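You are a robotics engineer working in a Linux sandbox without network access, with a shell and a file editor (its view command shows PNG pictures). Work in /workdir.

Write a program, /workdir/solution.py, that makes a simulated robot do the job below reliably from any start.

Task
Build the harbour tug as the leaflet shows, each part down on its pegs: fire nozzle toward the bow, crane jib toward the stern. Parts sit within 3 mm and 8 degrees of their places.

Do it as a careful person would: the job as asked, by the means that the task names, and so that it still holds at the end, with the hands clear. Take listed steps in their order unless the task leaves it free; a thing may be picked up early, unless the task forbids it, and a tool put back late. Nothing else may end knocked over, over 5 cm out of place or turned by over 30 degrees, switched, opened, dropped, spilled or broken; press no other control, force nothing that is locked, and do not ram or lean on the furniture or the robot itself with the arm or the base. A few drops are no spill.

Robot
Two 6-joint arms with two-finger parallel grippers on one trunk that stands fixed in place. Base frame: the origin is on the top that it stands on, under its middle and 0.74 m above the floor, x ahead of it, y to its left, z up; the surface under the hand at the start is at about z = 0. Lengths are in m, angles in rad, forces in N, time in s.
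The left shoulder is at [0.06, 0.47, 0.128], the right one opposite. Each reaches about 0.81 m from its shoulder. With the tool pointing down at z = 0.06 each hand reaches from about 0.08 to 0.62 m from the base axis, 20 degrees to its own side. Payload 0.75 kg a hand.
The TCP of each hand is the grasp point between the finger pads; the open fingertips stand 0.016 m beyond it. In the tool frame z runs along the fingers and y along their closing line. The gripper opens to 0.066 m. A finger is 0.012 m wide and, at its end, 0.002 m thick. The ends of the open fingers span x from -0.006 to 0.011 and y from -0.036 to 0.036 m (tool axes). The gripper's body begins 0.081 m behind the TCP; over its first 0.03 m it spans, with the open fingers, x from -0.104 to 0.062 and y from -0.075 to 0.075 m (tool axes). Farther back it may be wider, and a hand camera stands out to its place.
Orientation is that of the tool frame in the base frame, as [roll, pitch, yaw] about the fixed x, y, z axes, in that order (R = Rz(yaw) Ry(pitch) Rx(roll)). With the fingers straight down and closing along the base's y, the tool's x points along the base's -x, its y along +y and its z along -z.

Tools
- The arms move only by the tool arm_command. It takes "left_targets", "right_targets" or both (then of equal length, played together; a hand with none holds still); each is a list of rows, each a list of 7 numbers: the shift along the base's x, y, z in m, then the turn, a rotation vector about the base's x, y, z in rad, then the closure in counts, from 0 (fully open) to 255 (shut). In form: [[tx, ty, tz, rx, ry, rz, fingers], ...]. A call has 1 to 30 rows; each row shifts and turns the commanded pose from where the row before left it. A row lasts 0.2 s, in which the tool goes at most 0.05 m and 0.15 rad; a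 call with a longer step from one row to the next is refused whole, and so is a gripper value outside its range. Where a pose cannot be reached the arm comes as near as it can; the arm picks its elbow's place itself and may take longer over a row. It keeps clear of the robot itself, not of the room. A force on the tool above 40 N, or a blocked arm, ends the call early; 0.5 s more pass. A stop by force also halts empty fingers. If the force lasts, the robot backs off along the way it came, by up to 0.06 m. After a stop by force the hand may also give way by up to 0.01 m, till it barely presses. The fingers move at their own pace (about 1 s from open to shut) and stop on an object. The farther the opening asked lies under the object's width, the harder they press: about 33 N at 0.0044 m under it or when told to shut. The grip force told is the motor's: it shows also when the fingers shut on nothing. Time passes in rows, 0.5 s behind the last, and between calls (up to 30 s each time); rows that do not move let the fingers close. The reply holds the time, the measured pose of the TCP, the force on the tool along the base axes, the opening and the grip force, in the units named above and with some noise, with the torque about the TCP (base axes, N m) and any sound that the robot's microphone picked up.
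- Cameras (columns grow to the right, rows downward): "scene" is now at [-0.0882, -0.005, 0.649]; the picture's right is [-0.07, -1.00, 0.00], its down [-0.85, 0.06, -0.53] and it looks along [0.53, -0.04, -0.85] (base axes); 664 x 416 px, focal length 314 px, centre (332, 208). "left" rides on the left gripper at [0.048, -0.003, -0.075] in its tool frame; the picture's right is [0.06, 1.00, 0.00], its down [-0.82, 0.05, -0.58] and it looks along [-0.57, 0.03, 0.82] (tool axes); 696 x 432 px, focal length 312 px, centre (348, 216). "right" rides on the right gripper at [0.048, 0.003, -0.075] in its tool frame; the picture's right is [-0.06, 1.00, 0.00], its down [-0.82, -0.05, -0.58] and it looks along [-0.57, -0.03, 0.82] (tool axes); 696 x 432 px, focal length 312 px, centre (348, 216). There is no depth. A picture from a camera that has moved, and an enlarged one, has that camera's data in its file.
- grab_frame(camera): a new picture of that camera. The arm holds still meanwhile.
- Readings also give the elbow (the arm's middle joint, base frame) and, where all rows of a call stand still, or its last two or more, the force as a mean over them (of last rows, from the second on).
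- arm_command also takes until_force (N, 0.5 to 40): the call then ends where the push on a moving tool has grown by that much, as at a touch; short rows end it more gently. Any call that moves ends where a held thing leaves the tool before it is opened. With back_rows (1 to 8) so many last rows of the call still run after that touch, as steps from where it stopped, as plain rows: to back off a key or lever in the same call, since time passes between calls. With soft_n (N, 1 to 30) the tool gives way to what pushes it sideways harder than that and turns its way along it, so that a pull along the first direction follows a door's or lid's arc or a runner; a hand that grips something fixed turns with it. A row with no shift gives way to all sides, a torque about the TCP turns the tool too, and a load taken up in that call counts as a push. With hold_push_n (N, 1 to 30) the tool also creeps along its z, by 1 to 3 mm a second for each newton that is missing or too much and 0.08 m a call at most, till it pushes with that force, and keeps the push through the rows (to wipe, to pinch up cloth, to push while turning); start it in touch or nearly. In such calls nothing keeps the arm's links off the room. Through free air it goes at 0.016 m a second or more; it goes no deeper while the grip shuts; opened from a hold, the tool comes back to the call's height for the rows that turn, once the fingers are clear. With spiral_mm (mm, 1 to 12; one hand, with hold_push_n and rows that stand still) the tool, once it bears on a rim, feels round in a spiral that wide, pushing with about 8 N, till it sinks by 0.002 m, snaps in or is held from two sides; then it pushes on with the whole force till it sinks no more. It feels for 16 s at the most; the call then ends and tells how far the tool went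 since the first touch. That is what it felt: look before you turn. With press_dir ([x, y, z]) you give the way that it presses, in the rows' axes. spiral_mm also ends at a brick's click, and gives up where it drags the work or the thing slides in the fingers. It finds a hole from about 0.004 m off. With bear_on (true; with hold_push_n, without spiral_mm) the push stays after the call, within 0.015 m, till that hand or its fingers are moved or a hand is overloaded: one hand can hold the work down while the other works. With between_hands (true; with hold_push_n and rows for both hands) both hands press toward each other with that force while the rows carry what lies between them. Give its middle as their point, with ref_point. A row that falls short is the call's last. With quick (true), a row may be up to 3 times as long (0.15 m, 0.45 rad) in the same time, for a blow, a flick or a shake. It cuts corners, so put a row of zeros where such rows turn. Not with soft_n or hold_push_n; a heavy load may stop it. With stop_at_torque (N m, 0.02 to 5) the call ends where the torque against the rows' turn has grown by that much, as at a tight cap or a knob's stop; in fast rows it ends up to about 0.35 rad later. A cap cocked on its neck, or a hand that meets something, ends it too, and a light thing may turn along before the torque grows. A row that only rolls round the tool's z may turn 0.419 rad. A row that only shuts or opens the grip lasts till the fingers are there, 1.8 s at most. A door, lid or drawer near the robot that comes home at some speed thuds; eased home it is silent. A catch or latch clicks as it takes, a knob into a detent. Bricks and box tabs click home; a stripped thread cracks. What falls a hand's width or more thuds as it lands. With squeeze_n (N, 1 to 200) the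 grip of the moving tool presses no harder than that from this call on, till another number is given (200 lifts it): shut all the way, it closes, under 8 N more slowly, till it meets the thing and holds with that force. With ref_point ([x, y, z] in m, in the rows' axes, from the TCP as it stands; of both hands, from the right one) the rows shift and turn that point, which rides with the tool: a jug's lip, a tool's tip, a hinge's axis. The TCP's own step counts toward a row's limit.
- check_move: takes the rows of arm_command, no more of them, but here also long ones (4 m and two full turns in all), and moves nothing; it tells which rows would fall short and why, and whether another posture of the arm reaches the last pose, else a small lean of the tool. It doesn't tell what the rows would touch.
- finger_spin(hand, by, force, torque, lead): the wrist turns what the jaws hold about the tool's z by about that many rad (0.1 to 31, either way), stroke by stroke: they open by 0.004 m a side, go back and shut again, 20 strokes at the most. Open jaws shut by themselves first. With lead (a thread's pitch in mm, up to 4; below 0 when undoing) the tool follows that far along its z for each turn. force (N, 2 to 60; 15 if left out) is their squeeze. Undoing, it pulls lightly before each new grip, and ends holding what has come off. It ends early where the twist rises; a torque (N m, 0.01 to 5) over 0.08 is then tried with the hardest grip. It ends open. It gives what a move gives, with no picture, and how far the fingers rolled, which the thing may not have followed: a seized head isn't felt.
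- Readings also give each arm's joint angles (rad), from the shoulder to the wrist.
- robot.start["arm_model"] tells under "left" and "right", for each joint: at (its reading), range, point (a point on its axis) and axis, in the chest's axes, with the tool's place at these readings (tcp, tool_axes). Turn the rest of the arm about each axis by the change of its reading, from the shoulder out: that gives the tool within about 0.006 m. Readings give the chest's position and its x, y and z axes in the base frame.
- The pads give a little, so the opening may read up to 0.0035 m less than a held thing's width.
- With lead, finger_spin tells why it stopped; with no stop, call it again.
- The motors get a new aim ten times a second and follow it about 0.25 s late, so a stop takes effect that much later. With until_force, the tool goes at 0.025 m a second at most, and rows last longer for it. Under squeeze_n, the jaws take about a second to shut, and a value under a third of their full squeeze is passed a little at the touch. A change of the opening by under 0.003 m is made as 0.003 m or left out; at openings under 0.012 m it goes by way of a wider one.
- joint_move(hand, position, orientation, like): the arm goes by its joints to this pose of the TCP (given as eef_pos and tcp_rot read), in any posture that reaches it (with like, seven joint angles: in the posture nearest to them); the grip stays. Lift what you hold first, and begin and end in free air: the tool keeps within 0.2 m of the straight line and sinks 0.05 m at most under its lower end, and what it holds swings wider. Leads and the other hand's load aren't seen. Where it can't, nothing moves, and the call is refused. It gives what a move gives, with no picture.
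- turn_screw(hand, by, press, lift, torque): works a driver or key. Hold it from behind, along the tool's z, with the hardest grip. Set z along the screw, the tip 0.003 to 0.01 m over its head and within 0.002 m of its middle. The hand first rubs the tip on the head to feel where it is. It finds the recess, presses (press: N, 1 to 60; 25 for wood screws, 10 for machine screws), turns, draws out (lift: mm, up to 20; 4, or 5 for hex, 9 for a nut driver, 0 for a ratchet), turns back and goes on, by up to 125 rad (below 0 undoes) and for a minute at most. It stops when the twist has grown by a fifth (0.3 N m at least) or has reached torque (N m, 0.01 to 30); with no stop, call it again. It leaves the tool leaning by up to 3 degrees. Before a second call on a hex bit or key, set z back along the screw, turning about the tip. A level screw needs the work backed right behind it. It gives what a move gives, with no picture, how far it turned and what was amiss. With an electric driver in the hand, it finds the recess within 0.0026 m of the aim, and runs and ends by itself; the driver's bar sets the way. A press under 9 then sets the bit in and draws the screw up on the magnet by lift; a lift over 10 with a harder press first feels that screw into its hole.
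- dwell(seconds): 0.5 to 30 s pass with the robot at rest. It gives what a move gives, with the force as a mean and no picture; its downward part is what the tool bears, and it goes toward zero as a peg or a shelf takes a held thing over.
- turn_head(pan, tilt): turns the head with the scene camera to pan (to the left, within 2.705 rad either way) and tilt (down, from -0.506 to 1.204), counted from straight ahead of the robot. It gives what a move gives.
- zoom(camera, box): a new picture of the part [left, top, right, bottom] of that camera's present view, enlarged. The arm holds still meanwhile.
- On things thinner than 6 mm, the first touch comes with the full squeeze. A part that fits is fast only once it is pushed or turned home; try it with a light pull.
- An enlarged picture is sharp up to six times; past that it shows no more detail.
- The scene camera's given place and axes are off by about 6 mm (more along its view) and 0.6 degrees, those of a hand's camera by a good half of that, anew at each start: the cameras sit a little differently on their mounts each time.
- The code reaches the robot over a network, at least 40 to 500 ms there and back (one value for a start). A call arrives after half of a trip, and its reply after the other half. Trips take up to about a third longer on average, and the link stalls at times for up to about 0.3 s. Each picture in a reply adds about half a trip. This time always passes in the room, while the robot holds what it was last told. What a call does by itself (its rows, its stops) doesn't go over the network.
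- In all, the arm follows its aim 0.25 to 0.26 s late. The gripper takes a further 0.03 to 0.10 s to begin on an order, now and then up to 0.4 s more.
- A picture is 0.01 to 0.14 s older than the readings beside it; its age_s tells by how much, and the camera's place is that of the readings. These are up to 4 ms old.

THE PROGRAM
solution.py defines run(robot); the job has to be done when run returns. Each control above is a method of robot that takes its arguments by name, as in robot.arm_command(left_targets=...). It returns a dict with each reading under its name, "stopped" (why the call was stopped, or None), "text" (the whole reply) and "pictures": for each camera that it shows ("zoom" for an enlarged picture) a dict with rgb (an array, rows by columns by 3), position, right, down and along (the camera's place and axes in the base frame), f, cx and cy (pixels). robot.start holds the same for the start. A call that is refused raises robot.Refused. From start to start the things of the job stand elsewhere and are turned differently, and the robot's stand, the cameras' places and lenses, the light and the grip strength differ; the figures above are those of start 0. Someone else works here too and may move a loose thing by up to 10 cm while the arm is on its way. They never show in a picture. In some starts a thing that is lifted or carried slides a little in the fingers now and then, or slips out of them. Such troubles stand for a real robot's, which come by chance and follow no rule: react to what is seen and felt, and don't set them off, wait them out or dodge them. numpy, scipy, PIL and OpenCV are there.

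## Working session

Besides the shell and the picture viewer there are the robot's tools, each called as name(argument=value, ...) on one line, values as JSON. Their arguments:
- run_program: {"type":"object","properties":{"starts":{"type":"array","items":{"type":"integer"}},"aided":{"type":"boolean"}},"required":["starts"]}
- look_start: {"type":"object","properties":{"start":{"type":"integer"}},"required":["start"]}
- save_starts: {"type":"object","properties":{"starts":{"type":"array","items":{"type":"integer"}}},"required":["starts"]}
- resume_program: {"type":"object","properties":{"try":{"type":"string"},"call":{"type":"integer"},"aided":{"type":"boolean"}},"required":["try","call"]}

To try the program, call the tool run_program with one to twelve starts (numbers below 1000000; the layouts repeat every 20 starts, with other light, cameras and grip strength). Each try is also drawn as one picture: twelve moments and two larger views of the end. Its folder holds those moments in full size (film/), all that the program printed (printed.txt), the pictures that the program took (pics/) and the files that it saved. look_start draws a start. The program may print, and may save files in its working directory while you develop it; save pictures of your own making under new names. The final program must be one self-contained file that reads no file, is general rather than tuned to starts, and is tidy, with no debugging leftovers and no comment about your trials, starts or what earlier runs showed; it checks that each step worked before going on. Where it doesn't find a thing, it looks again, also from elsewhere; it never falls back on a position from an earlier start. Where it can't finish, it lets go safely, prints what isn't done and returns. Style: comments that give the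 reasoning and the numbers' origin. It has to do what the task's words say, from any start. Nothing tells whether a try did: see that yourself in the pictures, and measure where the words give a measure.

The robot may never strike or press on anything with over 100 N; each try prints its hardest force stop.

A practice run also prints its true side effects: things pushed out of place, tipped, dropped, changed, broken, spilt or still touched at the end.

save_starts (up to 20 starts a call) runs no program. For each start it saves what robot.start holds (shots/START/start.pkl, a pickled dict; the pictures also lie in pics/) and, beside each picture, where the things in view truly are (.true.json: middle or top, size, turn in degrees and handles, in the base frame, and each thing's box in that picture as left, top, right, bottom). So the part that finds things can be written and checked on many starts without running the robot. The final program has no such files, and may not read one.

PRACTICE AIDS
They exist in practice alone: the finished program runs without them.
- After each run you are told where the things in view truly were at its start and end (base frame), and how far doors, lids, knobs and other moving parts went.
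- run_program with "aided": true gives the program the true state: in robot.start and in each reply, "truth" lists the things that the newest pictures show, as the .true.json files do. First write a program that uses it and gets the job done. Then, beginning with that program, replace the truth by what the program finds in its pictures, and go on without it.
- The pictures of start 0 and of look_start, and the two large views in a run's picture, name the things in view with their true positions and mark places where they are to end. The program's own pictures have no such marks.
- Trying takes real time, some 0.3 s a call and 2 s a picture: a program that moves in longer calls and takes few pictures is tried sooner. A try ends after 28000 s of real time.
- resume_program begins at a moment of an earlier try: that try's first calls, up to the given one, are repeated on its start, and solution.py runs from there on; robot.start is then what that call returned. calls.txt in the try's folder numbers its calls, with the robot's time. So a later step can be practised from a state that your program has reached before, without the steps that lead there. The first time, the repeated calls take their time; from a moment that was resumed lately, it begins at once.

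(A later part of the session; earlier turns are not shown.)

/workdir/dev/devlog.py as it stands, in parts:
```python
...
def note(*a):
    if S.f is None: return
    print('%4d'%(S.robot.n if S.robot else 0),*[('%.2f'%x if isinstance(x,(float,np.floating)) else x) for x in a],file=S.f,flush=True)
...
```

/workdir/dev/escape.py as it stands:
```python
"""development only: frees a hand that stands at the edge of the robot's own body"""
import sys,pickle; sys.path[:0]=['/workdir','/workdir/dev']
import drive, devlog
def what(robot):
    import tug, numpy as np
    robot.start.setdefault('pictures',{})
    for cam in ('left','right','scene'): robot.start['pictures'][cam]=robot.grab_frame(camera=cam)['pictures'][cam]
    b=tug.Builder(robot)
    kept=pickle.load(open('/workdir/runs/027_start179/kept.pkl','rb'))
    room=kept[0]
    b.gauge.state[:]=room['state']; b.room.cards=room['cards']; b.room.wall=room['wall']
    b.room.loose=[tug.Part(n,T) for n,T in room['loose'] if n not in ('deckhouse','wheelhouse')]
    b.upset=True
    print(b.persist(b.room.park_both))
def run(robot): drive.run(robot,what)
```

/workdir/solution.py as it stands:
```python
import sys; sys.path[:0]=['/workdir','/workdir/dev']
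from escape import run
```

```bash
cd /workdir; awk 'length>120' final.py; wc -l final.py; cat src/00_head.py src/10_geometry.py src/20_paint.py src/25_kit.py
```

```text
2427 final.py
"""Builds the harbour tug: twenty parts, each found, picked up and set on its pegs.

A socket finds its peg from about 1.5 mm off, while the arms' readings are off
by millimetres and degrees. So everything is measured by fitting the kit's known
shapes to the edges in pictures:

1. The head finds the hull, and each hand looks at it from several postures,
   which tells how far its joints and its camera read off.
2. The head finds the loose parts; the hands look where it can't see.
3. In the leaflet's order, each part is measured from close by, gripped, and
   measured again in one picture with its pegs. It is pushed home, let go and
   checked. One that can't be set in as it lies is first stood elsewhere.
4. After any mishap the hands are freed and the step starts again from what is
   then seen; a part that was moved or has fallen is looked for anew.
"""

import collections
import contextlib
import copy
import dataclasses
import functools
import itertools
import math
import re

import cv2
import numpy as np
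from scipy.spatial import ConvexHull
from scipy.spatial.transform import Rotation
#D from devlog import note, tw, keep


# --------------------------------------------------------------------------
# Rigid motions. Lengths are in mm throughout; only the robot's calls use m.
# --------------------------------------------------------------------------

UP = np.array([0.0, 0.0, 1.0])
DEG = math.pi / 180


def pose(place=(0, 0, 0), turn=None):
    T = np.eye(4)
    T[:3, 3] = place
    if turn is not None:
        T[:3, :3] = turn
    return T


def rotation(vector):
    return cv2.Rodrigues(np.array(vector, float))[0]


def rotation_vector(R):
    return Rotation.from_matrix(R).as_rotvec()


def upright(x, y, z, yaw=0.0):
    return pose((x, y, z), rotation((0, 0, yaw)))


def raised(T, height):
    return pose((0, 0, height)) @ T


def inverse(T):
    return pose(-T[:3, :3].T @ T[:3, 3], T[:3, :3].T)


def carry(T, points):
    return np.asarray(points) @ T[:3, :3].T + T[:3, 3]


def twist(step):
    """The pose for a shift and a rotation vector."""
    return pose(step[:3], rotation(step[3:]))


def untwist(T):
    return np.concatenate([T[:3, 3], rotation_vector(T[:3, :3])])


def yaw_of(T):
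    return math.atan2(T[1, 0] - T[0, 1], T[0, 0] + T[1, 1])


def tilt_of(T):
    return math.acos(np.clip(T[2, 2], -1, 1))


def stands(T):
    return tilt_of(T) < 15 * DEG


def swivelled(T, yaw):
    """The pose turned about the plumb line through its origin."""
    return pose(T[:3, 3], rotation((0, 0, yaw)) @ T[:3, :3])


def wrap(angle):
    return (angle + math.pi) % (2 * math.pi) - math.pi


def unit(v):
    v = np.asarray(v, float)
    return v / np.maximum(np.linalg.norm(v, axis=-1, keepdims=True), 1e-12)


def apart(A, B, mm, degrees):
    """Whether two poses differ by more than so much."""
    step = untwist(inverse(A) @ B)
    return np.linalg.norm(step[:3]) > mm or np.linalg.norm(step[3:]) > degrees * DEG


def spread(mm, degrees):
    """Covariance of a pose from its standard deviations (one, or one an axis)."""
    sigma = np.concatenate([np.ones(3) * mm, np.ones(3) * DEG * np.array(degrees)])
    return np.diag(sigma ** 2)


def level_spread(T, mm, degrees):
    """The same along the table's axes, for a part at the pose T. One that lies may have rolled."""
    back = adjoint(pose(turn=T[:3, :3].T))
    return back @ (spread(mm, degrees) + (0 if stands(T) else spread(0, 5))) @ back.T


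def adjoint(T):
    """Takes a small twist from the frame that T carries into the outer one."""
    A = np.zeros((6, 6))
    A[:3, :3] = A[3:, 3:] = T[:3, :3]
    A[:3, 3:] = np.cross(T[:3, 3], T[:3, :3].T).T
    return A


# --------------------------------------------------------------------------
# Shapes: every piece is a skin over a stack of rings.
# --------------------------------------------------------------------------

def rounded(length, width, radius, z):
    """A level ring: a rectangle whose corners are arcs of four facets."""
    if radius == 0:
        return np.array([[sx * length / 2, sy * width / 2, z]
                         for sx, sy in ((1, 1), (-1, 1), (-1, -1), (1, -1))])
    return np.array([
        [sx * (length / 2 - radius) + radius * math.cos(a),
         sy * (width / 2 - radius) + radius * math.sin(a), z]
        for k, (sx, sy) in enumerate(((1, 1), (-1, 1), (-1, -1), (1, -1)))
        for a in (k + np.arange(5) / 4) * math.pi / 2])


def loft(paint, rings, at=(0, 0, 0)):
    """Rings are (length, width, corner radius, z), from the bottom up."""
    return paint, np.array([rounded(*ring) for ring in rings]) + at


def block(paint, length, width, z0, z1, radius=0, bevel=0, at=(0, 0, 0)):
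    rings = [(length, width, radius, z0), (length, width, radius, z1 - bevel)]
    if bevel:
        rings.append((length - 2 * bevel, width - 2 * bevel,
                      radius and max(radius - bevel, 0.2), z1))
    return loft(paint, rings, at)


def lathe(paint, profile, at=(0, 0, 0), axis=(0, 0, 1), facets=16):
    """A turned piece; the profile is (radius, distance along the axis)."""
    axis = unit(axis)
    u = unit(np.cross((0, 1, 0) if abs(axis[1]) < 0.9 else (0, 0, 1), axis))
    angles = (np.arange(facets)[:, None] + 0.5) * 2 * math.pi / facets
    circle = np.cos(angles) * u + np.sin(angles) * np.cross(axis, u)
    return paint, np.array([r * circle + h * axis + at for r, h in profile])


class Shape:
    """The edges, faces and convex solids of a list of (paint, rings) pieces.

    With `solids`, only so many of the first pieces hide what is behind them.
    """

    def __init__(self, pieces, solids=None):
        self.pieces = pieces
        ends, sides, quads, normals, paints = [], [], [], [], []
        self.solids = []
        first = 0
        for number, (paint, rings) in enumerate(pieces):
            levels, n = rings.shape[:2]
            ahead = np.roll(rings, -1, axis=1)
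            walls = np.stack([rings[:-1], ahead[:-1], ahead[1:], rings[1:]], 2)
            # Each cap is a fan of triangles, kept as quads with a double corner.
            low, high = (np.broadcast_to(r.mean(0), r.shape) for r in rings[[0, -1]])
            faces = np.concatenate([np.stack([low, low, ahead[0], rings[0]], 1)[None], walls,
                                    np.stack([rings[-1], ahead[-1], high, high], 1)[None]])
            normal = unit(np.cross(faces[:, :, 2] - faces[:, :, 0], faces[:, :, 3] - faces[:, :, 1]))
            index = first + np.arange((levels + 1) * n).reshape(levels + 1, n)
            ends += [np.stack([rings, ahead], 2), np.stack([rings[:-1], rings[1:]], 2)]
            sides += [np.stack([index[:-1], index[1:]], 2),
                      np.stack([np.roll(index, 1, axis=1), index], 2)[1:-1]]
            quads.append(faces.reshape(-1, 4, 3))
            normals.append(normal.reshape(-1, 3))
            paints += [PAINT_INDEX[paint]] * index.size
            first += index.size
            if solids is None or number < solids:
                self._cut_into_solids(rings, faces, normal)
        self.ends = np.concatenate([e.reshape(-1, 2, 3) for e in ends])
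        self.sides = np.concatenate([s.reshape(-1, 2) for s in sides])
        self.quads = np.concatenate(quads)
        self.normals = np.concatenate(normals)
        self.paints = np.array(paints)
        self.middles = self.quads.mean(1)
        a, b = self.sides.T
        self.convex = np.sum((self.middles[b] - self.middles[a]) * self.normals[a], 1) < 1e-6
        # Facets of a round piece meet at 22.5 degrees and are shaded smoothly.
        self.sharp = np.sum(self.normals[a] * self.normals[b], 1) < math.cos(27 * DEG)
        self.narrow = np.linalg.norm(self.quads[:, 3] - self.quads[:, 0], axis=1) < 1.2
        self.corners = np.concatenate([rings.reshape(-1, 3) for _, rings in pieces])
        self.low, self.high = self.corners.min(0), self.corners.max(0)
        self.middle = (self.low + self.high) / 2
        self.radius = np.linalg.norm(self.corners - self.middle, axis=1).max()

    def _cut_into_solids(self, rings, faces, normal):
        """Cuts a piece at its waists, so that each length of it is convex."""
        middle = faces[:, 0].mean(1)
        waists = [k for k in range(1, len(rings) - 1)
                  if (middle[k + 1] - middle[k]) @ normal[k, 0] > 1e-6]
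        cuts = [0] + waists + [len(rings) - 1]
        for lo, hi in zip(cuts, cuts[1:]):
            n = np.concatenate([normal[lo + 1:hi + 1].reshape(-1, 3), normal[[0, -1], 0]])
            points = rings[lo:hi + 1].reshape(-1, 3)
            centre = points.mean(0)
            self.solids.append((n, (points @ n.T).max(0), centre,
                                np.linalg.norm(points - centre, axis=1).max()))

    def hides(self, eye, points, margin=-0.05):
        """Which points lie behind or in this shape, grown by the margin.

        The default shrinks it a hair, so that it doesn't hide its own edges.
        """
        hidden = np.zeros(len(points), bool)
        rays = points - eye
        length = np.linalg.norm(rays, axis=1)
        for n, offset, centre, radius in self.solids:
            to = centre - eye
            along = np.minimum(rays @ to / length, length)
            miss = to @ to - 2 * along * (rays @ to) / length + along ** 2
            near = np.flatnonzero((miss < (radius + 2 * abs(margin)) ** 2) & ~hidden)
            if len(near):
                rate = rays[near] @ n.T
                rate[np.abs(rate) < 1e-9] = 1e-9
                t = (offset + margin - n @ eye) / rate
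                enter = np.where(rate < 0, t, 0).max(1)
                hidden[near] = enter < np.where(rate > 0, t, 1).min(1).clip(max=1)
        return hidden

    def distance(self, points):
        """How far outside the shape the points lie, at least."""
        return np.min([(points @ n.T - offset).max(1) for n, offset, _, _ in self.solids], 0)

    def cloud(self):
        """Points all over the shape: 3 mm apart on a part, more on larger things."""
        spacing = max(3, self.radius / 25)
        points = []
        for a, b, c, d in self.quads:
            s, t = (np.linspace(0, 1, 2 + int(np.linalg.norm(side, axis=1).max() / spacing))
                    for side in ((b - a, c - d), (d - a, c - b)))
            s, t = s[:, None], t[:, None, None]
            points.append(((1 - t) * (a + s * (b - a)) + t * (d + s * (c - d))).reshape(-1, 3))
        points = np.vstack(points)
        return points[np.unique((points / spacing * 1.5).round(), axis=0, return_index=True)[1]]

    def outline(self, eye, step):
        """Points, about a step apart, on the edges that face the eye.

        Gives the points, their edges, their places along these (0 to 1), the
        face on the inner side of each, and whether they are on a silhouette.
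        """
        front = np.sum((eye - self.middles) * self.normals, 1) > 0
        a, b = front[self.sides].T
        rim = (a != b) & self.convex
        # A bevel's faint inner edge would be drawn to the silhouette beside it.
        doubled = self.narrow & (np.bincount(self.sides[rim].ravel(), minlength=len(front)) > 0)
        edges = np.flatnonzero(rim | (a & b & self.sharp & ~doubled[self.sides].any(1)))
        span = self.ends[edges, 1] - self.ends[edges, 0]
        sight = unit(self.ends[edges, 0] - eye)
        seen = np.linalg.norm(np.cross(span, sight), axis=1)
        total = np.cumsum(seen)
        marks = np.arange(step / 2, total[-1], step)
        k = np.searchsorted(total, marks)
        share = 1 - (total[k] - marks) / seen[k]
        edge = edges[k]
        points = self.ends[edge, 0] + share[:, None] * span[k]
        face = np.where(a[edge], *self.sides[edge].T)
        return points, edge, share, face, rim[edge]

    def surface(self, eye, count):
        """About so many points, spread evenly over the faces that the eye sees."""
        q = self.quads
        area = np.linalg.norm(np.cross(q[:, 2] - q[:, 0], q[:, 3] - q[:, 1]), axis=1)
        seen = area * np.sum(unit(eye - self.middles) * self.normals, 1).clip(min=0)
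        total = np.cumsum(seen)
        k = np.arange(count) + 0.5
        face = np.searchsorted(total, k / count * total[-1])
        # The R2 low-discrepancy sequence, kept a little off the faces' borders.
        s, t = (0.1 + 0.8 * (k * c % 1)[:, None] for c in (0.7548777, 0.5698403))
        q = q[face]
        points = (1 - t) * ((1 - s) * q[:, 0] + s * q[:, 1]) + t * ((1 - s) * q[:, 3] + s * q[:, 2])
        return points, face


# --------------------------------------------------------------------------
# The kit, as measured in close-up pictures. Each part's origin is the middle
# of its underside, and its x points to the bow once it is built in.
# --------------------------------------------------------------------------

# The colour of each paint on a face that looks up, where the mat and the
# table together have a brightness of 155.
PAINTS = {
    "yellow": (150, 118, 38), "orange": (208, 102, 42), "red": (165, 42, 38), "blue": (48, 76, 118),
    "brown": (138, 96, 60), "tan": (172, 150, 105), "white": (210, 206, 200), "grey": (128, 130, 131),
    "black": (54, 55, 54), "peg": (163, 163, 165), "roofing": (153, 156, 153), "glass": (35, 55, 65)}
PAINT_INDEX = {name: k for k, name in enumerate(PAINTS)}

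PEG_HEIGHT = 7
DECK_HEIGHT = 66
BOTH = (1, -1)


def foot(paint, length, width, height=10):
    return block(paint, length, width, 0, height, 2, 0.6)


def peg(length, width, x=0, y=0, z=0):
    return block("peg", length, width, 0, PEG_HEIGHT, bevel=1.3, at=(x, y, z))


def hull_ring(inset, z):
    """The deck's border: two superelliptic ends joined by straight sides."""
    a = np.linspace(0, math.pi / 2, 17)
    c, s = np.cos(a).clip(min=0), np.sin(a)
    bow = np.c_[49.2 + (140.8 - inset) * c ** 0.829, (66.1 - inset) * s ** 1.143]
    stern = np.c_[-128.7 - (61.3 - inset) * c ** 0.747, (66.1 - inset) * s ** 0.747]
    port = np.vstack([bow, stern[::-1]])
    ring = np.vstack([port, port[-2:0:-1] * (1, -1)])
    return np.c_[ring, np.full(len(ring), z)]


HULL_PEGS = [peg(12, 18, -158), peg(7, 24, -114), peg(12, 26, -70), peg(11, 9, -60, 48),
             peg(19, 8, -70, -48), peg(16, 16, -10), peg(10, 10, 70), peg(9, 20, 130),
             *[peg(13, 6, -140, 44 * s) for s in BOTH], *[peg(16, 7, 30, 48 * s) for s in BOTH],
             lathe("peg", [(4, 0), (4, 5.7), (2.7, 7)], (168, 0, 0))]
RAIL = ("black", np.array([hull_ring(0, -2), hull_ring(0, 0.4), hull_ring(3.5, 0.4), hull_ring(3.5, 0)]))
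HULL = Shape(HULL_PEGS + [RAIL], solids=len(HULL_PEGS))

PIECES = {
    "bollard": [
        foot("yellow", 22, 13),
        *[lathe("black", [(3.2, 9.5), (3.2, 18.2), (4.2, 18.8), (4.2, 19.1)], (6 * s, 0, 0)) for s in BOTH]],
    "deck hatch": [
        foot("brown", 26, 32, 12),
        *[block("black", 21, 0.6, 11, 12.05, at=(0, y, 0)) for y in (-9, -3, 3, 9)]],
    "towing post": [
        foot("black", 15, 38),
        *[lathe("black", [(4.5, 9.5), (4.5, 27)], (0, 11 * s, 0)) for s in BOTH],
        lathe("black", [(3, -19), (3, 19)], (0, 0, 20), (0, 1, 0))],
    "towing winch": [
        foot("blue", 28, 44),
        *[lathe("blue", [(12, 17), (12, 21)], (0, 0, 18), (0, s, 0)) for s in BOTH],
        lathe("tan", [(8.6, -17), (8.6, 17)], (0, 0, 18), (0, 1, 0))],
    "capstan": [
        lathe("grey", [(7.55, 0), (7.55, 11), (6, 12.1), (4.5, 15), (4.7, 18), (7.05, 19.9), (5, 21.9)], facets=24)],
    "anchor windlass": [
        foot("grey", 18, 36), block("grey", 14, 10, 9.5, 22.5, 2, 0.8),
        *[lathe("black", [(6, 5), (4, 9), (4, 13), (6, 17)], (0, 0, 16), (0, s, 0)) for s in BOTH]],
    "crane post": [
        foot("orange", 20, 16), block("orange", 16, 13, 9.5, 36, 3), peg(10, 7, z=36)],
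    "lifeboat": [
        foot("grey", 30, 16),
        loft("orange", [(32.3, 12, 4, 9.5), (46.3, 19.1, 9.2, 18.1), (32, 10, 4, 23.2)])],
    "life raft": [
        foot("grey", 26, 14),
        lathe("white", [(3.9, -13), (6.55, -11), (6.55, 11), (3.9, 13)], (0, 0, 15.1), (1, 0, 0)),
        *[lathe("red", [(6.65, -1), (6.65, 1)], (6 * s, 0, 15.1), (1, 0, 0)) for s in BOTH]],
    "deckhouse": [
        block("white", 130, 52, 0, 26, 5, 0.6), block("roofing", 120, 44, 25, 26.2),
        peg(22, 12, 10, 0, 26), peg(8, 6, 54, 0, 26), *[peg(10, 6, -50, 15 * s, 26) for s in BOTH],
        block("brown", 11.3, 52.3, 1.5, 22, at=(-44.4, 0, 0)),
        *[lathe("glass", [(3.2, -26.15), (3.2, 26.15)], (x, 0, 16), (0, 1, 0)) for x in (-20, 0, 20, 40)]],
    "crane jib": [
        foot("orange", 28.1, 15.1, 14),
        lathe("orange", [(3.05, 0), (2.1, 40.6)], (-11, 0, 10.5), (-1, 0, 0.29)),
        block("black", 2, 2, 14, 21, at=(-48.3, 0, 0))],
    "wheelhouse": [
        block("white", 42, 40, 0, 25, 3, 0.6), peg(20, 14, z=25),
        *[block("glass", 9.4, 40.3, 11.7, 22, at=(11.5 * k, 0, 0)) for k in (-1, 0, 1)],
        *[block("glass", 42.3, 9.4, 11.7, 22, at=(0, 11.5 * k, 0)) for k in (-1, 0, 1)]],
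    "fire nozzle": [
        foot("red", 15, 14, 12), lathe("red", [(4, 11), (4, 19), (2, 21)]),
        lathe("red", [(2.7, 0), (2.7, 10.8), (1.6, 17.8)], (0, 0, 18), (1, 0, 0.4))],
    "smoke stack": [
        block("yellow", 20, 15, 0, 26, 5), block("black", 20, 15, 26, 35, 5, 1.1),
        *[lathe("grey", [(2.6, 34), (2.6, 40)], (4 * s, 0, 0)) for s in BOTH]],
    "roof": [block("red", 50, 46, 0, 10, 5, 0.6), peg(10, 7, z=10)],
    "mast": [
        foot("white", 18, 18, 11), loft("white", [(13, 13, 2, 10.5), (12, 12, 2, 44)]), peg(6, 9, z=44),
        block("white", 3, 38, 36.3, 39), *[block("yellow", 3, 3, 39, 42, at=(0, 17 * s, 0)) for s in BOTH]],
    "radar": [foot("blue", 14, 16, 11), block("blue", 6, 38, 11.5, 16, 1, 0.5)]}

# The leaflet's steps 2 to 7, part by part: what each stands on, and where on that.
Step = collections.namedtuple("Step", "name support place")
LEAFLET = [Step(*step) for step in (
    ("bollard", "hull", (-140, 44, 0)), ("bollard", "hull", (-140, -44, 0)),
    ("deck hatch", "hull", (-158, 0, 0)), ("towing post", "hull", (-114, 0, 0)),
    ("towing winch", "hull", (-70, 0, 0)),
    ("capstan", "hull", (168, 0, 0)), ("anchor windlass", "hull", (130, 0, 0)),
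    ("crane post", "hull", (-60, 48, 0)), ("lifeboat", "hull", (-70, -48, 0)),
    ("life raft", "hull", (30, 48, 0)), ("life raft", "hull", (30, -48, 0)),
    ("deckhouse", "hull", (30, 0, 0)), ("crane jib", "crane post", (0, 0, 36)),
    ("wheelhouse", "deckhouse", (10, 0, 26)), ("fire nozzle", "deckhouse", (54, 0, 26)),
    ("smoke stack", "deckhouse", (-50, 15, 26)), ("smoke stack", "deckhouse", (-50, -15, 26)),
    ("roof", "wheelhouse", (0, 0, 25)), ("mast", "roof", (0, 0, 10)), ("radar", "mast", (0, 0, 44)))]
STEP_OF = {step.name: step for step in LEAFLET}


def sockets(step):
    """The mouths under a part, which tell one that has fallen over: each is 0.25 mm round a peg."""
    paint, rings = PIECES[step.name][0]
    pegs = [peg[0] - step.place for kind, peg in PIECES.get(step.support, HULL_PEGS) if kind == "peg"]
    return [(paint, np.array([peg + 0.25 * np.sign(peg - peg.mean(0)) * (1, 1, 0) + z * UP for z in (-0.05, 1)]))
            for peg in pegs if np.all((np.abs(peg) < rings[0].max(0))[:, :2])]


SHAPES = {name: Shape(PIECES[name] + sockets(step)) for name, step in STEP_OF.items()}

# How high above its underside the fingertips take a part, and its width
# between them along x and y; None where something sticks out that way. They
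# go low, so that a part can slide a good way before it leaves them.
GRIPS = {
    "bollard": (2, 22, 13), "deck hatch": (2, 26, 32), "towing post": (2, 15, 38), "towing winch": (2, 28, 44),
    "capstan": (2, None, 15), "anchor windlass": (2, 18, 36), "crane post": (14, 16, 13), "lifeboat": (3, None, 19),
    "life raft": (2, 26, 14), "deckhouse": (7, None, 52), "crane jib": (3, None, 15), "wheelhouse": (8, 42, 40),
    "fire nozzle": (2, None, 14), "smoke stack": (8, 20, 15), "roof": (2, 50, 46), "mast": (15, 13, None),
    "radar": (2, 14, None)}

# These have a front and a back; the others look the same after a half turn.
ONE_WAY = {"deckhouse", "crane jib", "fire nozzle"}


def turns(name):
    """The turns about its upright after which a part is the same."""
    count = 12 if name == "capstan" else 1 if name in ONE_WAY else 2
    return [upright(0, 0, 0, 2 * math.pi * k / count) for k in range(count)]


@functools.lru_cache(maxsize=None)
def stances(name):
    """How a part can rest with its middle over the origin: upright first, then fallen over.

    It rests on a face of its convex hull that has its weight above it.
    """
    shape = SHAPES[name]
    planes, weight = ConvexHull(shape.corners).equations, shape.cloud.mean(0)
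    normals, heights = planes[:, :3], -planes @ (*weight, 1)
    downs = [-UP]
    for k in np.argsort(heights):
        alike = np.array([carry(turn, downs) @ normals[k] for turn in turns(name)]).max() > math.cos(18 * DEG)
        if not alike and np.max(normals @ normals[k] * heights[k] - heights) < 0.3:
            downs.append(normals[k])
    found = [pose(turn=Rotation.align_vectors([-UP], [down])[0].as_matrix()) for down in downs]
    return [pose(-np.append(carry(T, shape.middle)[:2], carry(T, shape.corners)[:, 2].min())) @ T for T in found]


def caught(name, T):
    """Whether a part at this pose lies on something or leans against it, rather than resting on the table."""
    likest = max(T[2, :3] @ (stance @ turn)[2, :3] for stance in stances(name) for turn in turns(name))
    return likest < math.cos(10 * DEG) or carry(T, SHAPES[name].corners)[:, 2].min() > 8


def attitudes(name):
    """All ways to turn a part about its middle, 15 degrees apart: its axis runs over a Fibonacci sphere.

    The sphere is turned at random, so that a second search tries the ways in between.
    """
    angles = [(k * 137.5 * DEG, math.acos(1 - (k + 0.5) / 90), spin * DEG)
              for k in range(180) for spin in range(0, 360 // len(turns(name)), 15)]
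    return [pose(turn=R) @ pose(-SHAPES[name].middle)
            for R in (Rotation.random() * Rotation.from_euler("ZYZ", angles)).as_matrix()]


# The leaflets are A3 cards that lean back; the origin is the middle of the foot.
CARD_WIDTH, CARD_HEIGHT, CARD_LEAN = 420, 297, 30 * DEG


def on_card(across, upward):
    return np.stack(np.broadcast_arrays(upward * math.sin(CARD_LEAN), across, upward * math.cos(CARD_LEAN)), -1)


def card_border(inset):
    share = np.linspace(0.03, 0.97, 14)
    return np.vstack([*(on_card((share - 0.5) * CARD_WIDTH, up) for up in (inset, CARD_HEIGHT - inset)),
                      *(on_card(s * (CARD_WIDTH / 2 - inset), share * CARD_HEIGHT) for s in BOTH)])


CARD = Shape([("white", np.array([
    [on_card(s * CARD_WIDTH / 2, up) + (back, 0, 0) for s, back in ((1, deep), (1, 0), (-1, 0), (-1, deep))]
    for up, deep in ((0, 150), (CARD_HEIGHT, 1))]))])

# What stands in the way of hands and eyes: the hull on its stand, and the
# robot's own post and arm bases.
HULL_BODY = Shape([("black", np.array([hull_ring(0, z)[::2] for z in (-DECK_HEIGHT, 0)])),
                   block("brown", 324, 104, -DECK_HEIGHT, 14 - DECK_HEIGHT)])
ROBOT_BODY = Shape([
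    lathe("black", [(52, 0), (52, 50), (42, 130)]), lathe("black", [(20, 0), (20, 430)], (0, 0, 100), (-0.25, 0, 1)),
    *[piece for s in BOTH for piece in (
        lathe("black", [(110, 0), (110, 8)], (60, 470 * s, 0), facets=8),
        lathe("black", [(68, 0), (68, 80), (40, 150)], (60, 470 * s, 0)),
        block("black", 140, 108, 0, 60, at=(-80, 470 * s, 0)))]])

# The corners of the part of the table on which the kit is looked for.
TABLE = ((-70, -880), (640, 640))

TIP_REACH = 16    # from the TCP to the fingertips
TIP_X = 4         # the tips' middle lies this far to the camera's side
PADS = pose((TIP_X, 0, TIP_REACH - 4))    # the middle of the pads that grip


# Sections through a finger: its span in the tool's x, its inner and outer
# faces beyond half the opening, and the distance from the tip.
FINGER = [(-22, 24, 7, 28, 92), (-27, 29, 7, 28, 72), (-17.7, 17.9, 4.5, 22.5, 46), (-1, 9, -0.13, 1.42, 0)]


def finger_pieces(gap, sections):
    return [("black", np.array([
        [[x, s * (gap / 2 + y), TIP_REACH - back] for x, y in ((x1, y1), (x0, y1), (x0, y0), (x1, y0))[::s]]
        for x0, x1, y0, y1, back in sections])) for s in BOTH]


def fingertips(gap):
    """The last 46 mm of both fingers, which are true enough to be fitted."""
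    shape = Shape(finger_pieces(gap, FINGER[2:]))
    # The real fingers go on where this model is cut off: no edge shows there.
    cut = shape.ends[:, :, 2].max(1) < TIP_REACH - 45
    shape.sharp &= ~cut
    shape.convex &= ~cut
    return shape


@functools.lru_cache(maxsize=None)
def hand(gap):
    """The fingers, their rail, the camera, the box opposite it and the wrist."""
    return Shape(finger_pieces(gap, FINGER) + [
        block("black", 54, 154, -105, -74, at=(5, 0, 0)), block("black", 38, 24, -97, -72, at=(44, 0, 0)),
        block("black", 98, 60, -145, -95, at=(-71, 0, 0)), block("black", 74, 64, -215, -100, at=(-5, 0, 0))])


@functools.lru_cache(maxsize=None)
def hand_cloud(gap):
    """Points all over the hand, closest together on the fingertips."""
    return np.vstack([fingertips(gap).cloud, hand(gap).cloud[::2]])
```

```bash
cd /workdir; cat src/60_look.py src/37_survey.py
```

```text
# --------------------------------------------------------------------------
# Looking: for the hull, for loose parts, and at what a hand is doing.
# --------------------------------------------------------------------------

class Lookout:
    PANS = (0.3, -0.45)    # between them, the head sees the whole table
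    SURE = 0.5             # the least quality of a fit that is believed
    PLAIN = 0.68           # and of one that leaves no doubt which side of a part is up

    def __init__(self, room, head):
        self.room, self.gauge, self.head = room, room.gauge, head
        self.lost_hull = False
        self.phantoms = []    # parts that were sighted, but weren't there at a close look

    def covers(self, eye, things):
        """What a camera has before it, as (shape, pose in its frame)."""
        return eye.covers() + [(shape, inverse(eye.camera) @ T) for shape, T, *_ in things]

    def tug(self, eye, pictures, things=()):
        """Fits the tug to pictures, a wide one first, and lets the gauge learn. Gives its pose."""
        shape, covers = self.room.tug(), self.covers(eye, things)
        # An unusual posture may put the camera 3 mm off, and the hull may have been pushed.
        # In dim light even the right fit is poor; it counts once a wide search finds no better.
        for slack, least in ((0.3, 0.55), (1.5, 0.47)):
            expected = guess, doubt, _ = self.gauge.expect(eye, slack)
            start, reach = guess, 2.5 * math.sqrt(np.trace(doubt[:3, :3]))
            if reach > 3:
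                swing = math.ceil(2.5 * math.sqrt(doubt[5, 5]) / DEG)
                poses = [guess @ upright(0, 0, 0, yaw * DEG) for yaw in range(-swing, swing + 1)]
                starts = [T for _, T, _ in slide(shape, pictures[0], poses, min(reach, 60), 1.0, covers)[:3]]
                # From one start, a fit may catch the rail but the wrong sides of the pegs.
                start = max((Fit(shape, pictures[:1], guess, doubt, covers, T, rough)
                             for T in [guess, *starts] for rough in (2, 6)), key=by_quality).T
            fit = Fit(shape, pictures, guess, doubt, covers, start)
            miss = untwist(inverse(guess) @ fit.T)
            #D note('   tug', eye.name, 'q', fit.quality, 'reach', reach, 'maha', miss @ np.linalg.solve(doubt, miss), tw(inverse(guess) @ fit.T))
            # A fit that is six standard deviations off has caught on something else.
            if fit.quality > least and miss @ np.linalg.solve(doubt, miss) < 6 ** 2:
                self.gauge.learn(expected, fit)
                self.lost_hull = False
                return eye.camera @ fit.T
            self.gauge.loosen(8, 3)
        self.lost_hull = True
        raise Mishap(f"the {eye.name} camera doesn't find the tug")

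    def find_hull(self):
        """Finds the hull anew with the head."""
        head, known = self.head, self.gauge.place.copy()
        self.room.park_both()
        for pan in (-0.1, *self.PANS):
            head.turn(pan)
            poses = [self.gauge.hull, *scan_for_hull(head.wide, head.camera)]
            # The hull's edges score 0.55 or more in its place, and under 0.45 elsewhere.
            scores = [slide(self.room.tug(), head.wide, [inverse(head.camera) @ T @ upright(0, 0, 0, yaw * DEG)
                                                         for yaw in range(-4, 5, 2)], 20, 1.0)[0][0] for T in poses]
            hull = poses[np.argmax(scores)]
            #D note('scan hull', np.sort(scores)[-4:], tw(hull))
            if max(scores) > 0.4:
                self.gauge.place[:] = *hull[:3, 3], yaw_of(hull)
                self.gauge.loosen(8, 3)
                with contextlib.suppress(Mishap):
                    self.tug(head, [head.wide, head.zoom(carry(hull, HULL.corners))])
                    return
                self.gauge.place[:] = known
        raise Mishap("the hull is not to be seen")

    def calibrate(self, arm):
        """Looks at the hull from five postures that are as unlike as can be."""
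        arm.grip(FULL_GAP)
        views, rolls = [], (0, 1.4, -1.4, 2.6, -2.6)
        for back, lean, roll, along in itertools.product((150, 80), (0, 25), rolls, (0, -70, 70, -130, 130)):
            target = carry(self.gauge.hull, (along, 0, 0))
            heading = math.atan2(*(target - arm.shoulder)[1::-1])
            T = upright(*target, heading) @ twist((0, 0, 0, 0, -lean * DEG, 0)) @ upright(0, 0, back, roll) @ DOWN
            # As yet, the fingertips may be 25 mm from where they are read.
            if arm.strain(T) < 1 and self.room.clearance(arm, T, FULL_GAP) > 30:
                views.append(T)
        joints = np.array([arm.joints_for(T) for T in views]).reshape(-1, 6) * (2, 2, 2, 1, 1, 0.4)
        unlike, seen = np.full(len(views), math.inf), 0
        for _ in range(min(len(views), 9)):
            k = unlike.argmax()
            unlike = np.minimum(unlike, np.linalg.norm(joints - joints[k], axis=1))
            if seen < 5 and self.room.go(arm, views[k]):
                arm.knows_mount = arm.knows_mount or arm.find_fingers()
                with contextlib.suppress(Mishap):
                    if arm.knows_mount:
                        self.tug(arm, [arm.shoot()])
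                        seen += 1
        #D note('calibrated', arm.name, seen, len(views), arm.errors[:6] / DEG, arm.errors[6:9], arm.errors[9:] / DEG, tw(inverse(arm.lens) @ arm.mount))
        if seen < 3:
            raise Mishap(f"the {arm.name} hand gets too few views of the hull")

    def find_furniture(self):
        """Finds the leaflets and the wall; what isn't found keeps its cautious place."""
        self.room.park_both()
        cards = []
        for pan in self.PANS:
            self.head.turn(pan)
            cards += scan_for_cards(self.head.wide, self.head.camera)
        self.room.cards = self.room.cards if len(cards) < 2 else []
        for _, card in sorted(cards, key=lambda item: -item[0]):
            if all(abs(card[1, 3] - other[1, 3]) > 0.9 * CARD_WIDTH for other in self.room.cards):
                self.room.cards.append(card)
        y, score = scan_for_wall(self.head.wide, self.head.camera)
        if score > 0.6:
            self.room.wall = y
        #D note('cards', [(round(s, 2), T[:2, 3].round()) for s, T in cards], 'wall', y, score)

    def wanted(self):
        return collections.Counter(step.name for step in LEAFLET if step not in self.room.built)

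    def candidates(self, name):
        """The loose parts of a name that were seen best, no more than are yet to be built in."""
        parts = [part for part in self.room.loose if part.name == name and part.quality]
        return sorted(parts, key=by_quality, reverse=True)[:self.wanted()[name]]

    def missing(self):
        """The names of the parts that are yet to be built in and whose place isn't known."""
        return [name for name, count in self.wanted().items() if len(self.candidates(name)) < count]

    def distrust(self, part):
        """Has a part looked for anew; what has twice proved wrong is passed over."""
        part.quality = 0
        self.phantoms.append(part)

    def in_view(self, eye, camera, points):
        """Which points a camera at this pose would see well, with a part's room round them."""
        seen = carry(inverse(camera), points)
        things = self.room.fixtures() + [thing for arm in self.room.arms if arm is not eye for thing in arm.body()]
        shown = eye.wide.inside(eye.wide.project(seen), 25) & (np.linalg.norm(seen, axis=1) < eye.RANGE)
        covers = eye.covers() + [(shape, inverse(camera) @ T) for shape, T, *_ in things]
        shown[shown] = ~hidden_by(covers, seen[shown], 6)
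        return shown

    def survey(self, eye, cells, unseen, fallen):
        """Searches the unseen cells that a camera has in view, and marks them as seen."""
        shown = self.in_view(eye, eye.camera, cells) & (unseen > 0)
        if not shown.any():
            return
        points = (cells[shown, None] + grid((-40, 0, 40), (-40, 0, 40), 0)).reshape(-1, 3)
        things = self.room.fixtures() + [thing for arm in self.room.arms if arm is not eye for thing in arm.body()]
        picture = eye.mosaic(points, eye.TIMES)
        survey = Survey(picture, eye.camera, self.covers(eye, things))
        self.register(survey.parts(self.wanted()))
        # A keener search takes long, so it is kept for the last few.
        if len(self.missing()) <= 3:
            self.register(survey.parts(self.missing(), faint=True, fallen=fallen))
        # Where something shows that wasn't made out, a closer look is worth more.
        unseen[shown] *= np.where(survey.unexplained(cells[shown]), 3 if eye is self.head else 0.2, 0)

    def register(self, sightings):
        """Takes up what a camera has sighted. Of two parts in one place, the better seen is kept."""
        #D note('survey', [(s.name, s.pose[:2, 3].round().tolist(), round(tilt_of(s.pose) / DEG), round(float(s.quality), 2)) for s in sightings])
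        for sighting in sightings:
            part = Part(sighting.name, sighting.pose, sighting.quality)
            rivals = [other for other in self.room.loose if other.meets(part)]
            printed = any(CARD.distance(carry(inverse(card), [part.middle]))[0] < 0 for card in self.room.cards)
            disproved = sum(other.name == part.name and other.meets(part) for other in self.phantoms) >= 2
            outdone = any(other.name != part.name and other.quality > part.quality for other in rivals)
            if not (printed or disproved or outdone):
                part.quality = max(other.quality for other in [part, *rivals])
                self.room.loose = [other for other in self.room.loose if other not in rivals] + [part]

    def search(self, near=None):
        """Looks for the missing parts: with the head, then with the hands where it can't see.

        One that was lost `near` a place may have fallen over. The others are
        taken to stand, as things of other jobs may look like a part's side.
        """
        room, fallen = self.room, near is not None
        cells = grid(*(range(low + 20, high, 20) for low, high in zip(*TABLE)), 10)
        cells = cells[cells[:, 1] > room.wall]
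        # Someone may have moved a part by 100 mm; a dropped one may roll on.
        for radius in (math.inf,) if near is None else (150, math.inf):
            unseen = 1.0 * (np.linalg.norm((cells - (0 if near is None else near))[:, :2], axis=1) < radius)
            for arm in room.arms:
                if radius < math.inf and not arm.parked_at(arm.tool):
                    self.survey(arm, cells, unseen, fallen)
            for pan in self.PANS:
                if self.missing():
                    room.park_both()
                    self.head.turn(pan)
                    self.survey(self.head, cells, unseen, fallen)
            views = self.vantages(cells) if self.missing() else []
            for _ in range(12):
                if not self.missing():
                    return
                arm, T, shown = view = max(views, key=lambda view: unseen @ view[2])
                #D note('next view', arm.name, tw(T), float(unseen @ shown), self.missing())
                if unseen @ shown < 1:
                    break
                views = [other for other in views if other is not view]
                if room.go(arm, T, FULL_GAP):
                    self.survey(arm, cells, unseen, fallen)
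            if radius < math.inf and self.missing():
                self.search_anyhow(near)
        # It may have been the close looks that were wrong.
        self.phantoms.clear()

    def search_anyhow(self, near):
        """Looks with the head for a fallen part that is caught on the tug, or leans against something."""
        self.room.park_both()
        self.head.turn(math.atan2(near[1], near[0]))
        places, round_it = grid([near[0]], [near[1]], 20), grid(*[range(-200, 201, 50)] * 2, 0)
        if np.linalg.norm((near - self.gauge.hull[:3, 3])[:2]) < HULL.radius + 100:
            places = np.vstack([places + (0, 0, DECK_HEIGHT), places])
        picture = self.head.mosaic((places[:, None] + round_it).reshape(-1, 3), self.head.TIMES)
        survey = Survey(picture, self.head.camera, self.covers(self.head, self.room.fixtures()))
        for place in places:
            sightings = [survey.sight_anyhow(name, place, 130) for name in self.missing()]
            #D note('anyhow', place, [(s.name, tw(s.pose), s.quality, s.paint, s.length) for s in sightings])
            self.register([sighting for sighting in sightings if sighting.good])

    def vantages(self, cells):
        """Poses from which a hand may search, as (arm, pose, the cells that it would see)."""
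        views, headings, rolls = [], range(-125, 126, 25), (0, 1.4, -1.4, 2.8)
        for arm, heading, reach, roll in itertools.product(self.room.arms, headings, (200, 340, 480), rolls):
            T = upright(*arm.shoulder[:2], 0, heading * DEG) @ upright(reach, 0, 210, roll) @ DOWN
            if arm.reaches(T) and self.room.clearance(arm, T, FULL_GAP) > 22:
                views.append((arm, T, self.in_view(arm, T @ arm.mount, cells)))
        return views

    def measure(self, arm, picture, part, T):
        """The fit of a loose part that is expected at a pose (true frame)."""
        poses = [inverse(arm.camera) @ swivelled(T, yaw * DEG) for yaw in (0, -3, 3, -6, 6)]
        doubt = spread(6, 6) if caught(part.name, T) else level_spread(T, (8, 8, 2.5), (0.8, 0.8, 10))
        return locate(SHAPES[part.name], picture, poses, doubt, 12, self.covers(arm, self.room.things(part)))

    def loose_part(self, arm, part):
        """Measures a part from close by, and its neighbours. Says whether it is there."""
        wide = arm.shoot()
        round_part = SHAPES[part.name].corners[:, None] + grid((-12, 12), (-12, 12), 0)
        zoom = arm.zoom(carry(part.pose, round_part.reshape(-1, 3)), 1)
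        fit = self.measure(arm, zoom, part, part.pose)
        #D note('   part', part.name, 'q', fit.quality, tw(inverse(part.pose) @ arm.camera @ fit.T), 'z', (arm.camera @ fit.T)[2, 3])
        upset = not stands(part.pose) or caught(part.name, part.pose)
        if fit.quality < self.PLAIN or upset:
            survey = Survey(wide, arm.camera, self.covers(arm, self.room.things(part)))
            sightings = [survey.sight(part.name, stance, part.middle[:2], 20) for stance in stances(part.name)]
            if upset:
                sightings.append(survey.sight_anyhow(part.name, part.middle, 20))
            for sighting in sightings:
                other = self.measure(arm, zoom, part, sighting.pose) if sighting.quality > self.SURE else fit
                #D note('    stance', round(tilt_of(sighting.pose) / DEG), sighting.quality, sighting.paint, sighting.quality > self.SURE, other.quality, tw(sighting.pose))
                if other.quality > max(fit.quality + 0.06, 0.62):
                    fit = other
        if fit.quality < self.SURE:
< truncated lines 248-279 >
...e(PADS)
                     @ pose(shift) @ held @ upright(0, 0, 0, yaw * DEG)
                     for shift, swing, yaw in itertools.product(shifts, swings, yaws)]
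            rough = locate(shape, arm.shoot(), poses, doubt, 20, covers).T
            close = Fit(shape, [arm.zoom(carry(arm.camera @ rough, shape.corners), 1.5)], rough, doubt, covers)
            #D note('   load q', close.quality, tw(inverse(PADS) @ arm.mount @ close.T @ inverse(held) @ PADS))
            if close.quality > fit.quality + 0.04:
                fit = close
        if fit.quality < self.SURE:
            raise Mishap(f"the {arm.load.name} is not to be seen in the fingers")
        arm.load.pose, arm.load_quality = arm.mount @ fit.T, fit.quality

    def seat(self, arm, step, pictures, things=()):
        """Where a step's part belongs (true frame), from a wide and a close picture."""
        self.gauge.loosen(0.5, 0.2)
        hull = self.tug(arm, pictures, things)
        if step.support != "hull":
            # The support has 0.3 mm of play on its own pegs.
            support = hull @ self.room.built[STEP_OF[step.support]]
            fit = self.built_part(arm, pictures[1], step.support, support, spread(0.3, 0.5), things)
            #D note('   support q', fit.quality, fit.length, tw(inverse(support) @ arm.camera @ fit.T))
            if fit.quality > self.SURE:
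                return arm.camera @ fit.T @ pose(step.place)
        return hull @ self.room.seat(step)

    def built_part(self, eye, picture, name, T, doubt, things=()):
        """The fit of a part of the tug that is expected at a pose (true frame)."""
        others = [thing for thing in self.room.fixtures()[2:] if np.linalg.norm((thing[1] - T)[:3, 3]) > 4]
        covers = self.covers(eye, [*others, *things])
        return locate(SHAPES[name], picture, [inverse(eye.camera) @ T], doubt, 1.5, covers)


# --------------------------------------------------------------------------
# Finding loose parts: spots that stand out, each tried with every shape.
# --------------------------------------------------------------------------

def tints(rgb):
    """Redness, yellowness and log brightness: shade changes only the last."""
    top = rgb.max(-1) + 10.0
    return np.stack([(rgb[..., 0] - rgb[..., 1]) / top, (rgb[..., 1] - rgb[..., 2]) / top, np.log(top)], -1)


PAINT_TINTS = tints(np.array(list(PAINTS.values()), float)) - (0, 0, math.log(165))


def likeness(seen, paint):
    """0 to 1; casts and shadows shift the hue by about 0.12, the brightness by 0.4."""
    return np.exp(-0.5 * np.sum(((seen - paint) / (0.12, 0.15, 0.4)) ** 2, -1))


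def paint_match(shape, T, camera, picture, light, covers):
    """How well the colours inside a shape's outline suit its paints."""
    eye = inverse(T)[:3, 3]
    points, face = shape.surface(eye, 120)
    seen = carry(T, points)
    pixels = picture.project(seen)
    keep = picture.inside(pixels) & ~shape.hides(eye, points) & ~hidden_by(covers, seen, 0.7)
    colours = tints(picture.colours(pixels[None], 0.5)[0]) - (0, 0, light)
    # Upright faces are darker by 0.4.
    steep = 1 - np.abs(shape.normals[face] @ (camera @ T)[2, :3])
    paints = PAINT_TINTS[shape.paints[face]] - np.outer(steep, (0, 0, 0.4))
    return likeness(colours, paints)[keep].sum() / (keep.sum() + 3)


def standing(shape, camera, T, like):
    """The pose `like`, shifted level until its middle lies in line with that of T (camera frame)."""
    middle, ray = carry(like, shape.middle), camera[:3, :3] @ carry(T, shape.middle)
    return pose(camera[:3, 3] + ray * (middle[2] - camera[2, 3]) / ray[2] - middle) @ like


def distinct(tried, poses, count):
    """The best few of a slide's results that are turned unlike each other."""
    kept = []
    for result in tried:
        if len(kept) < count and all(apart(poses[result[2]], poses[k], math.inf, 16) for _, _, k in kept):
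            kept.append(result)
    return kept


@dataclasses.dataclass
class Sighting:
    """A part's pose (true frame), how well its edges and its paints fit, and the mm of edge in view."""

    name: str
    pose: np.ndarray
    quality: float = 0
    paint: float = 0
    length: float = 0

    @property
    def good(self):
        """The right shape has a quality of about 0.7, a wrong one under 0.5, or 0.6 if it may lie anyhow.

        A face in deep shade is far from its paint, so a very good fit needs less of that.
        """
        return (self.quality > (0.55 if stands(self.pose) else 0.61) and self.length > 5 * SHAPES[self.name].radius
                and self.paint > (0.33 if self.quality < 0.75 else 0.12))


def by_worth(sighting):
    """How much of the picture it explains: a small part may well fit a corner of a large one."""
    return (sighting.quality - 0.45) * sighting.paint * sighting.length


class Survey:
    """Searches a picture for loose parts, leaving out what the known things cover."""

    def __init__(self, picture, camera, covers):
        self.picture, self.camera, self.covers = picture, camera, list(covers)
        half = cv2.resize(picture.rgb, None, fx=0.5, fy=0.5, interpolation=cv2.INTER_AREA)
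        self.tints = tints(cv2.GaussianBlur(half.astype(np.float32), (0, 0), 0.8))
        ground = tints(cv2.medianBlur(half, 61).astype(np.float32))
        # At the mat's border, a pixel may be like the ground a little way off.
        # Shadows only darken, so a darker pixel must differ twice as much.
        odd = np.ones(half.shape[:2], bool)
        for shift in ((0, 0), (10, 0), (-10, 0), (0, 10), (0, -10)):
            step = (self.tints - np.roll(ground, shift, (0, 1))) / np.float32((0.1, 0.1, 0.15))
            step[..., 2] = np.maximum(step[..., 2], -step[..., 2] / 2)
            odd &= np.einsum("ijk,ijk->ij", step, step) > 1
        # The tiles that weren't taken are black.
        self.open = (half.max(2) > 0).astype(np.uint8)
        for v, row in enumerate(self.open):
            depth, places = self.meet(np.c_[np.arange(len(row)), np.full(len(row), v)], 10)
            row &= (depth > 0) & (depth < 1300) & np.all((places > TABLE[0]) & (places < TABLE[1]), 1)
        for shape, T in self.covers:
            self.blot(self.open, shape, T)
        self.light = np.median(ground[..., 2][self.open > 0]) if self.open.any() else 0
        self.odd = cv2.morphologyEx(odd * self.open, cv2.MORPH_OPEN, np.ones((2, 2)))

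    def meet(self, cells, height):
        """The depths at which these half-size pixels see a level, and the places there."""
        slopes = (2 * cells + 0.5 - self.picture.centre) / self.picture.f
        rays = slopes @ self.camera[:3, :2].T + self.camera[:3, 2]
        depth = (height - self.camera[2, 3]) / np.minimum(rays[..., 2], -1e-3)
        return depth, self.camera[:2, 3] + depth[..., None] * rays[..., :2]

    def blot(self, mask, shape, T):
        """Clears a shape's image, and two pixels round it, from a half-size mask."""
        for _, rings in shape.pieces:
            seen = carry(T, rings.reshape(-1, 3))
            seen = seen[seen[:, 2] > 10]
            if len(seen) > 2:
                border = cv2.convexHull((self.picture.project(seen) / 2).round().astype(np.int32))
                cv2.fillConvexPoly(mask, border, 0)
                cv2.polylines(mask, [border], True, 0, 5)

    def spots(self, odd):
        """The cells of each spot in a mask."""
        count, labels = cv2.connectedComponents(cv2.morphologyEx(odd, cv2.MORPH_CLOSE, np.ones((7, 7))))
        cells = np.argwhere(odd)[:, ::-1]
        labels = labels[odd > 0]
        spots = []
        for spot in (cells[labels == k] for k in range(1, count)):
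            # A large one may be several things that touch: it is cut into squares of 70 mm at most.
            share = (spot - spot.min(0)) / (np.ptp(spot, axis=0) + 1)
            square = (share * np.ceil(np.ptp(spot, axis=0) * self.pitch(spot) / 70)).astype(int) @ (1, 100)
            spots += [spot[square == k] for k in np.unique(square)]
        return spots

    def pitch(self, cells):
        """The size in mm of a half-size pixel at a spot."""
        return 2 * self.meet(cells[0], 10)[0] / self.picture.f if len(cells) else 0

    def try_spot(self, cells, names, faint, fallen):
        """Sightings of the named parts at a spot that has their colours.

        It may allow for an upright one that hardly stands out, and for one that has fallen over.
        """
        colours = self.tints[cells[:, 1], cells[:, 0]] - (0, 0, self.light - 0.2)
        area = (likeness(colours[:, None], PAINT_TINTS) > 0.4).sum(0) * self.pitch(cells) ** 2
        centre, radius = cv2.minEnclosingCircle(cells.astype(np.float32))
        for name in names:
            shape = SHAPES[name]
            for stance in stances(name)[:None if fallen else 1]:
                place = self.meet(np.array(centre), carry(stance, shape.middle)[2])[1]
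                face = shape.surface(carry(inverse(stance), self.camera[:3, 3] - (*place, 0)), 60)[1]
                # Of a large pale part, only some of the rim may stand out.
                need = np.bincount(shape.paints[face], minlength=len(PAINTS)) / 60 * min(shape.radius, 28) ** 2
                if np.minimum(need, area).sum() < 0.3 * need.sum() and not (faint and stands(stance)):
                    continue
                yield self.sight(name, stance, place, abs(radius * self.pitch(cells) - shape.radius) + 6)

    def sight(self, name, stance, place, reach):
        """The best sighting of a part that rests so, at any yaw and within a reach (mm) of a place."""
        shape, view, found = SHAPES[name], inverse(self.camera), [Sighting(name, upright(*place, 0) @ stance)]
        whole = math.pi if stands(stance) and name not in ONE_WAY else 2 * math.pi
        # A long part also fits fairly well beside its place, so a fair fit is tried again from there.
        for reach in (reach, 0.7 * shape.radius):
            poses = [upright(*place, 0, yaw) @ stance for yaw in np.arange(0, whole, 2.5 / shape.radius)]
            picture = self.cut_out(carry(poses[0], shape.middle), shape.radius + reach)
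            tried = slide(shape, picture, [view @ T for T in poses], reach, max(0.7, shape.radius / 55), self.covers)
            for score, T, k in distinct(tried, poses, 3):
                if score >= max(0.25, 0.75 * tried[0][0]):
                    found.append(self.fit(name, picture, view @ standing(shape, self.camera, T, poses[k]),
                                          level_spread(poses[k], (3, 3, 1), (0.3, 0.3, 5))))
            best = max(found, key=by_quality)
            place = carry(best.pose, shape.middle)[:2]
            if best.quality < 0.45:
                break
        return best

    def sight_anyhow(self, name, middle, reach):
        """The best sighting of a part that may be caught on something, within a reach (mm) of a point."""
        shape, view = SHAPES[name], inverse(self.camera)
        picture = self.cut_out(middle, shape.radius + reach)

        def turned(T, degrees):
            return T @ pose(shape.middle, Rotation.from_euler("xyz", degrees, True).as_matrix()) @ pose(-shape.middle)

        def refined(T):
            poses = [turned(T, wobble) for wobble in itertools.product((0, -5, 5), repeat=3)]
            _, T, _ = slide(shape, picture, poses, shape.radius / 4, shape.radius / 30)[0]
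            return self.fit(name, picture, T, spread(25, 8), shape.radius / 20)

        # The first search is coarse, so all that isn't of the part's main colour is blacked out for it.
        like = likeness(tints(picture.blurred(1)) - (0, 0, self.light - 0.2), PAINT_TINTS[shape.paints[0]])
        plain = picture.with_pixels(np.uint8(picture.rgb * like[..., None]), 0)
        tried = slide(shape, plain, [view @ pose(middle) @ T for T in attitudes(name)], reach, shape.radius / 12)[:500]
        tried.sort(key=lambda item: -item[0] * paint_match(shape, item[1], self.camera, picture, self.light, []))
        found = sorted(filter(self.rests, (refined(T) for _, T, _ in tried[:60])), key=by_worth)
        # A box fits fairly well the wrong way round, too.
        found += [refined(turned(view @ sighting.pose, flip)) for sighting in found[-3:]
                  for flip in itertools.product((0, 180), [0], range(0, 360, 90))]
        return max([Sighting(name, pose(middle)), *filter(self.rests, found)], key=by_worth)

    def rests(self, sighting):
        """Whether a sighted part touches the table or a known thing, without being one with that."""
        cloud = carry(sighting.pose, SHAPES[sighting.name].cloud[::5])
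        gaps = np.min([cloud[:, 2], *(shape.distance(carry(inverse(self.camera @ T), cloud))
                                      for shape, T in self.covers)], 0)
        # Its size in the picture tells its distance to about 3 mm.
        return gaps.min() < 7 and np.mean(gaps < 2.5) < 0.7

    def cut_out(self, middle, radius):
        """The part of the picture that shows a ball (true frame), even from aside."""
        seen = carry(inverse(self.camera), [middle])
        return self.picture.crop(self.picture.project(seen), (radius + 4) * 1.3 * self.picture.f / seen[0, 2])

    def fit(self, name, picture, guess, doubt, rough=1.0):
        fit = Fit(SHAPES[name], [picture], guess, doubt, self.covers, rough=rough)
        paint = paint_match(SHAPES[name], fit.T, self.camera, picture, self.light, self.covers)
        return Sighting(name, self.camera @ fit.T, fit.quality, paint, fit.length)

    def parts(self, names, faint=False, fallen=False):
        """Sightings of the named parts. What one leaves of its spot is tried again."""
        found, waiting = [], self.spots(self.odd)
        while waiting:
            cells = waiting.pop()
            cells = cells[self.odd[cells[:, 1], cells[:, 0]] > 0]
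            # The smallest part shows 200 square mm; a lamp of the mast shows 15.
            if len(cells) * self.pitch(cells) ** 2 < (15 if faint else 50):
                continue
            good = [sighting for sighting in self.try_spot(cells, names, faint, fallen) if sighting.good]
            if good:
                best = max(good, key=by_worth)
                found.append(best)
                self.covers.append((SHAPES[best.name], inverse(self.camera) @ best.pose))
                self.blot(self.odd, *self.covers[-1])
                rest = np.zeros_like(self.odd)
                rest[cells[:, 1], cells[:, 0]] = self.odd[cells[:, 1], cells[:, 0]]
                if rest.sum() < len(cells):
                    waiting += self.spots(rest)
        return found

    def unexplained(self, points):
        """Which points (true frame) have something odd about them that wasn't made out."""
        share = cv2.blur(self.odd.astype(np.float32), (17, 17))
        pixels = self.picture.project(carry(inverse(self.camera), points)) / 2
        return cv2.remap(share, pixels[None].astype(np.float32), None, cv2.INTER_LINEAR)[0] > 0.12
```

```bash
cd /workdir; cp final.py solution.py; grep -c "#D\|devlog\|note(" solution.py; ./py -c "import solution; print(solution.run)"; cp -r src old030_src
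```

```text
0
<function run at 0x7f0cda8a2b60>
```

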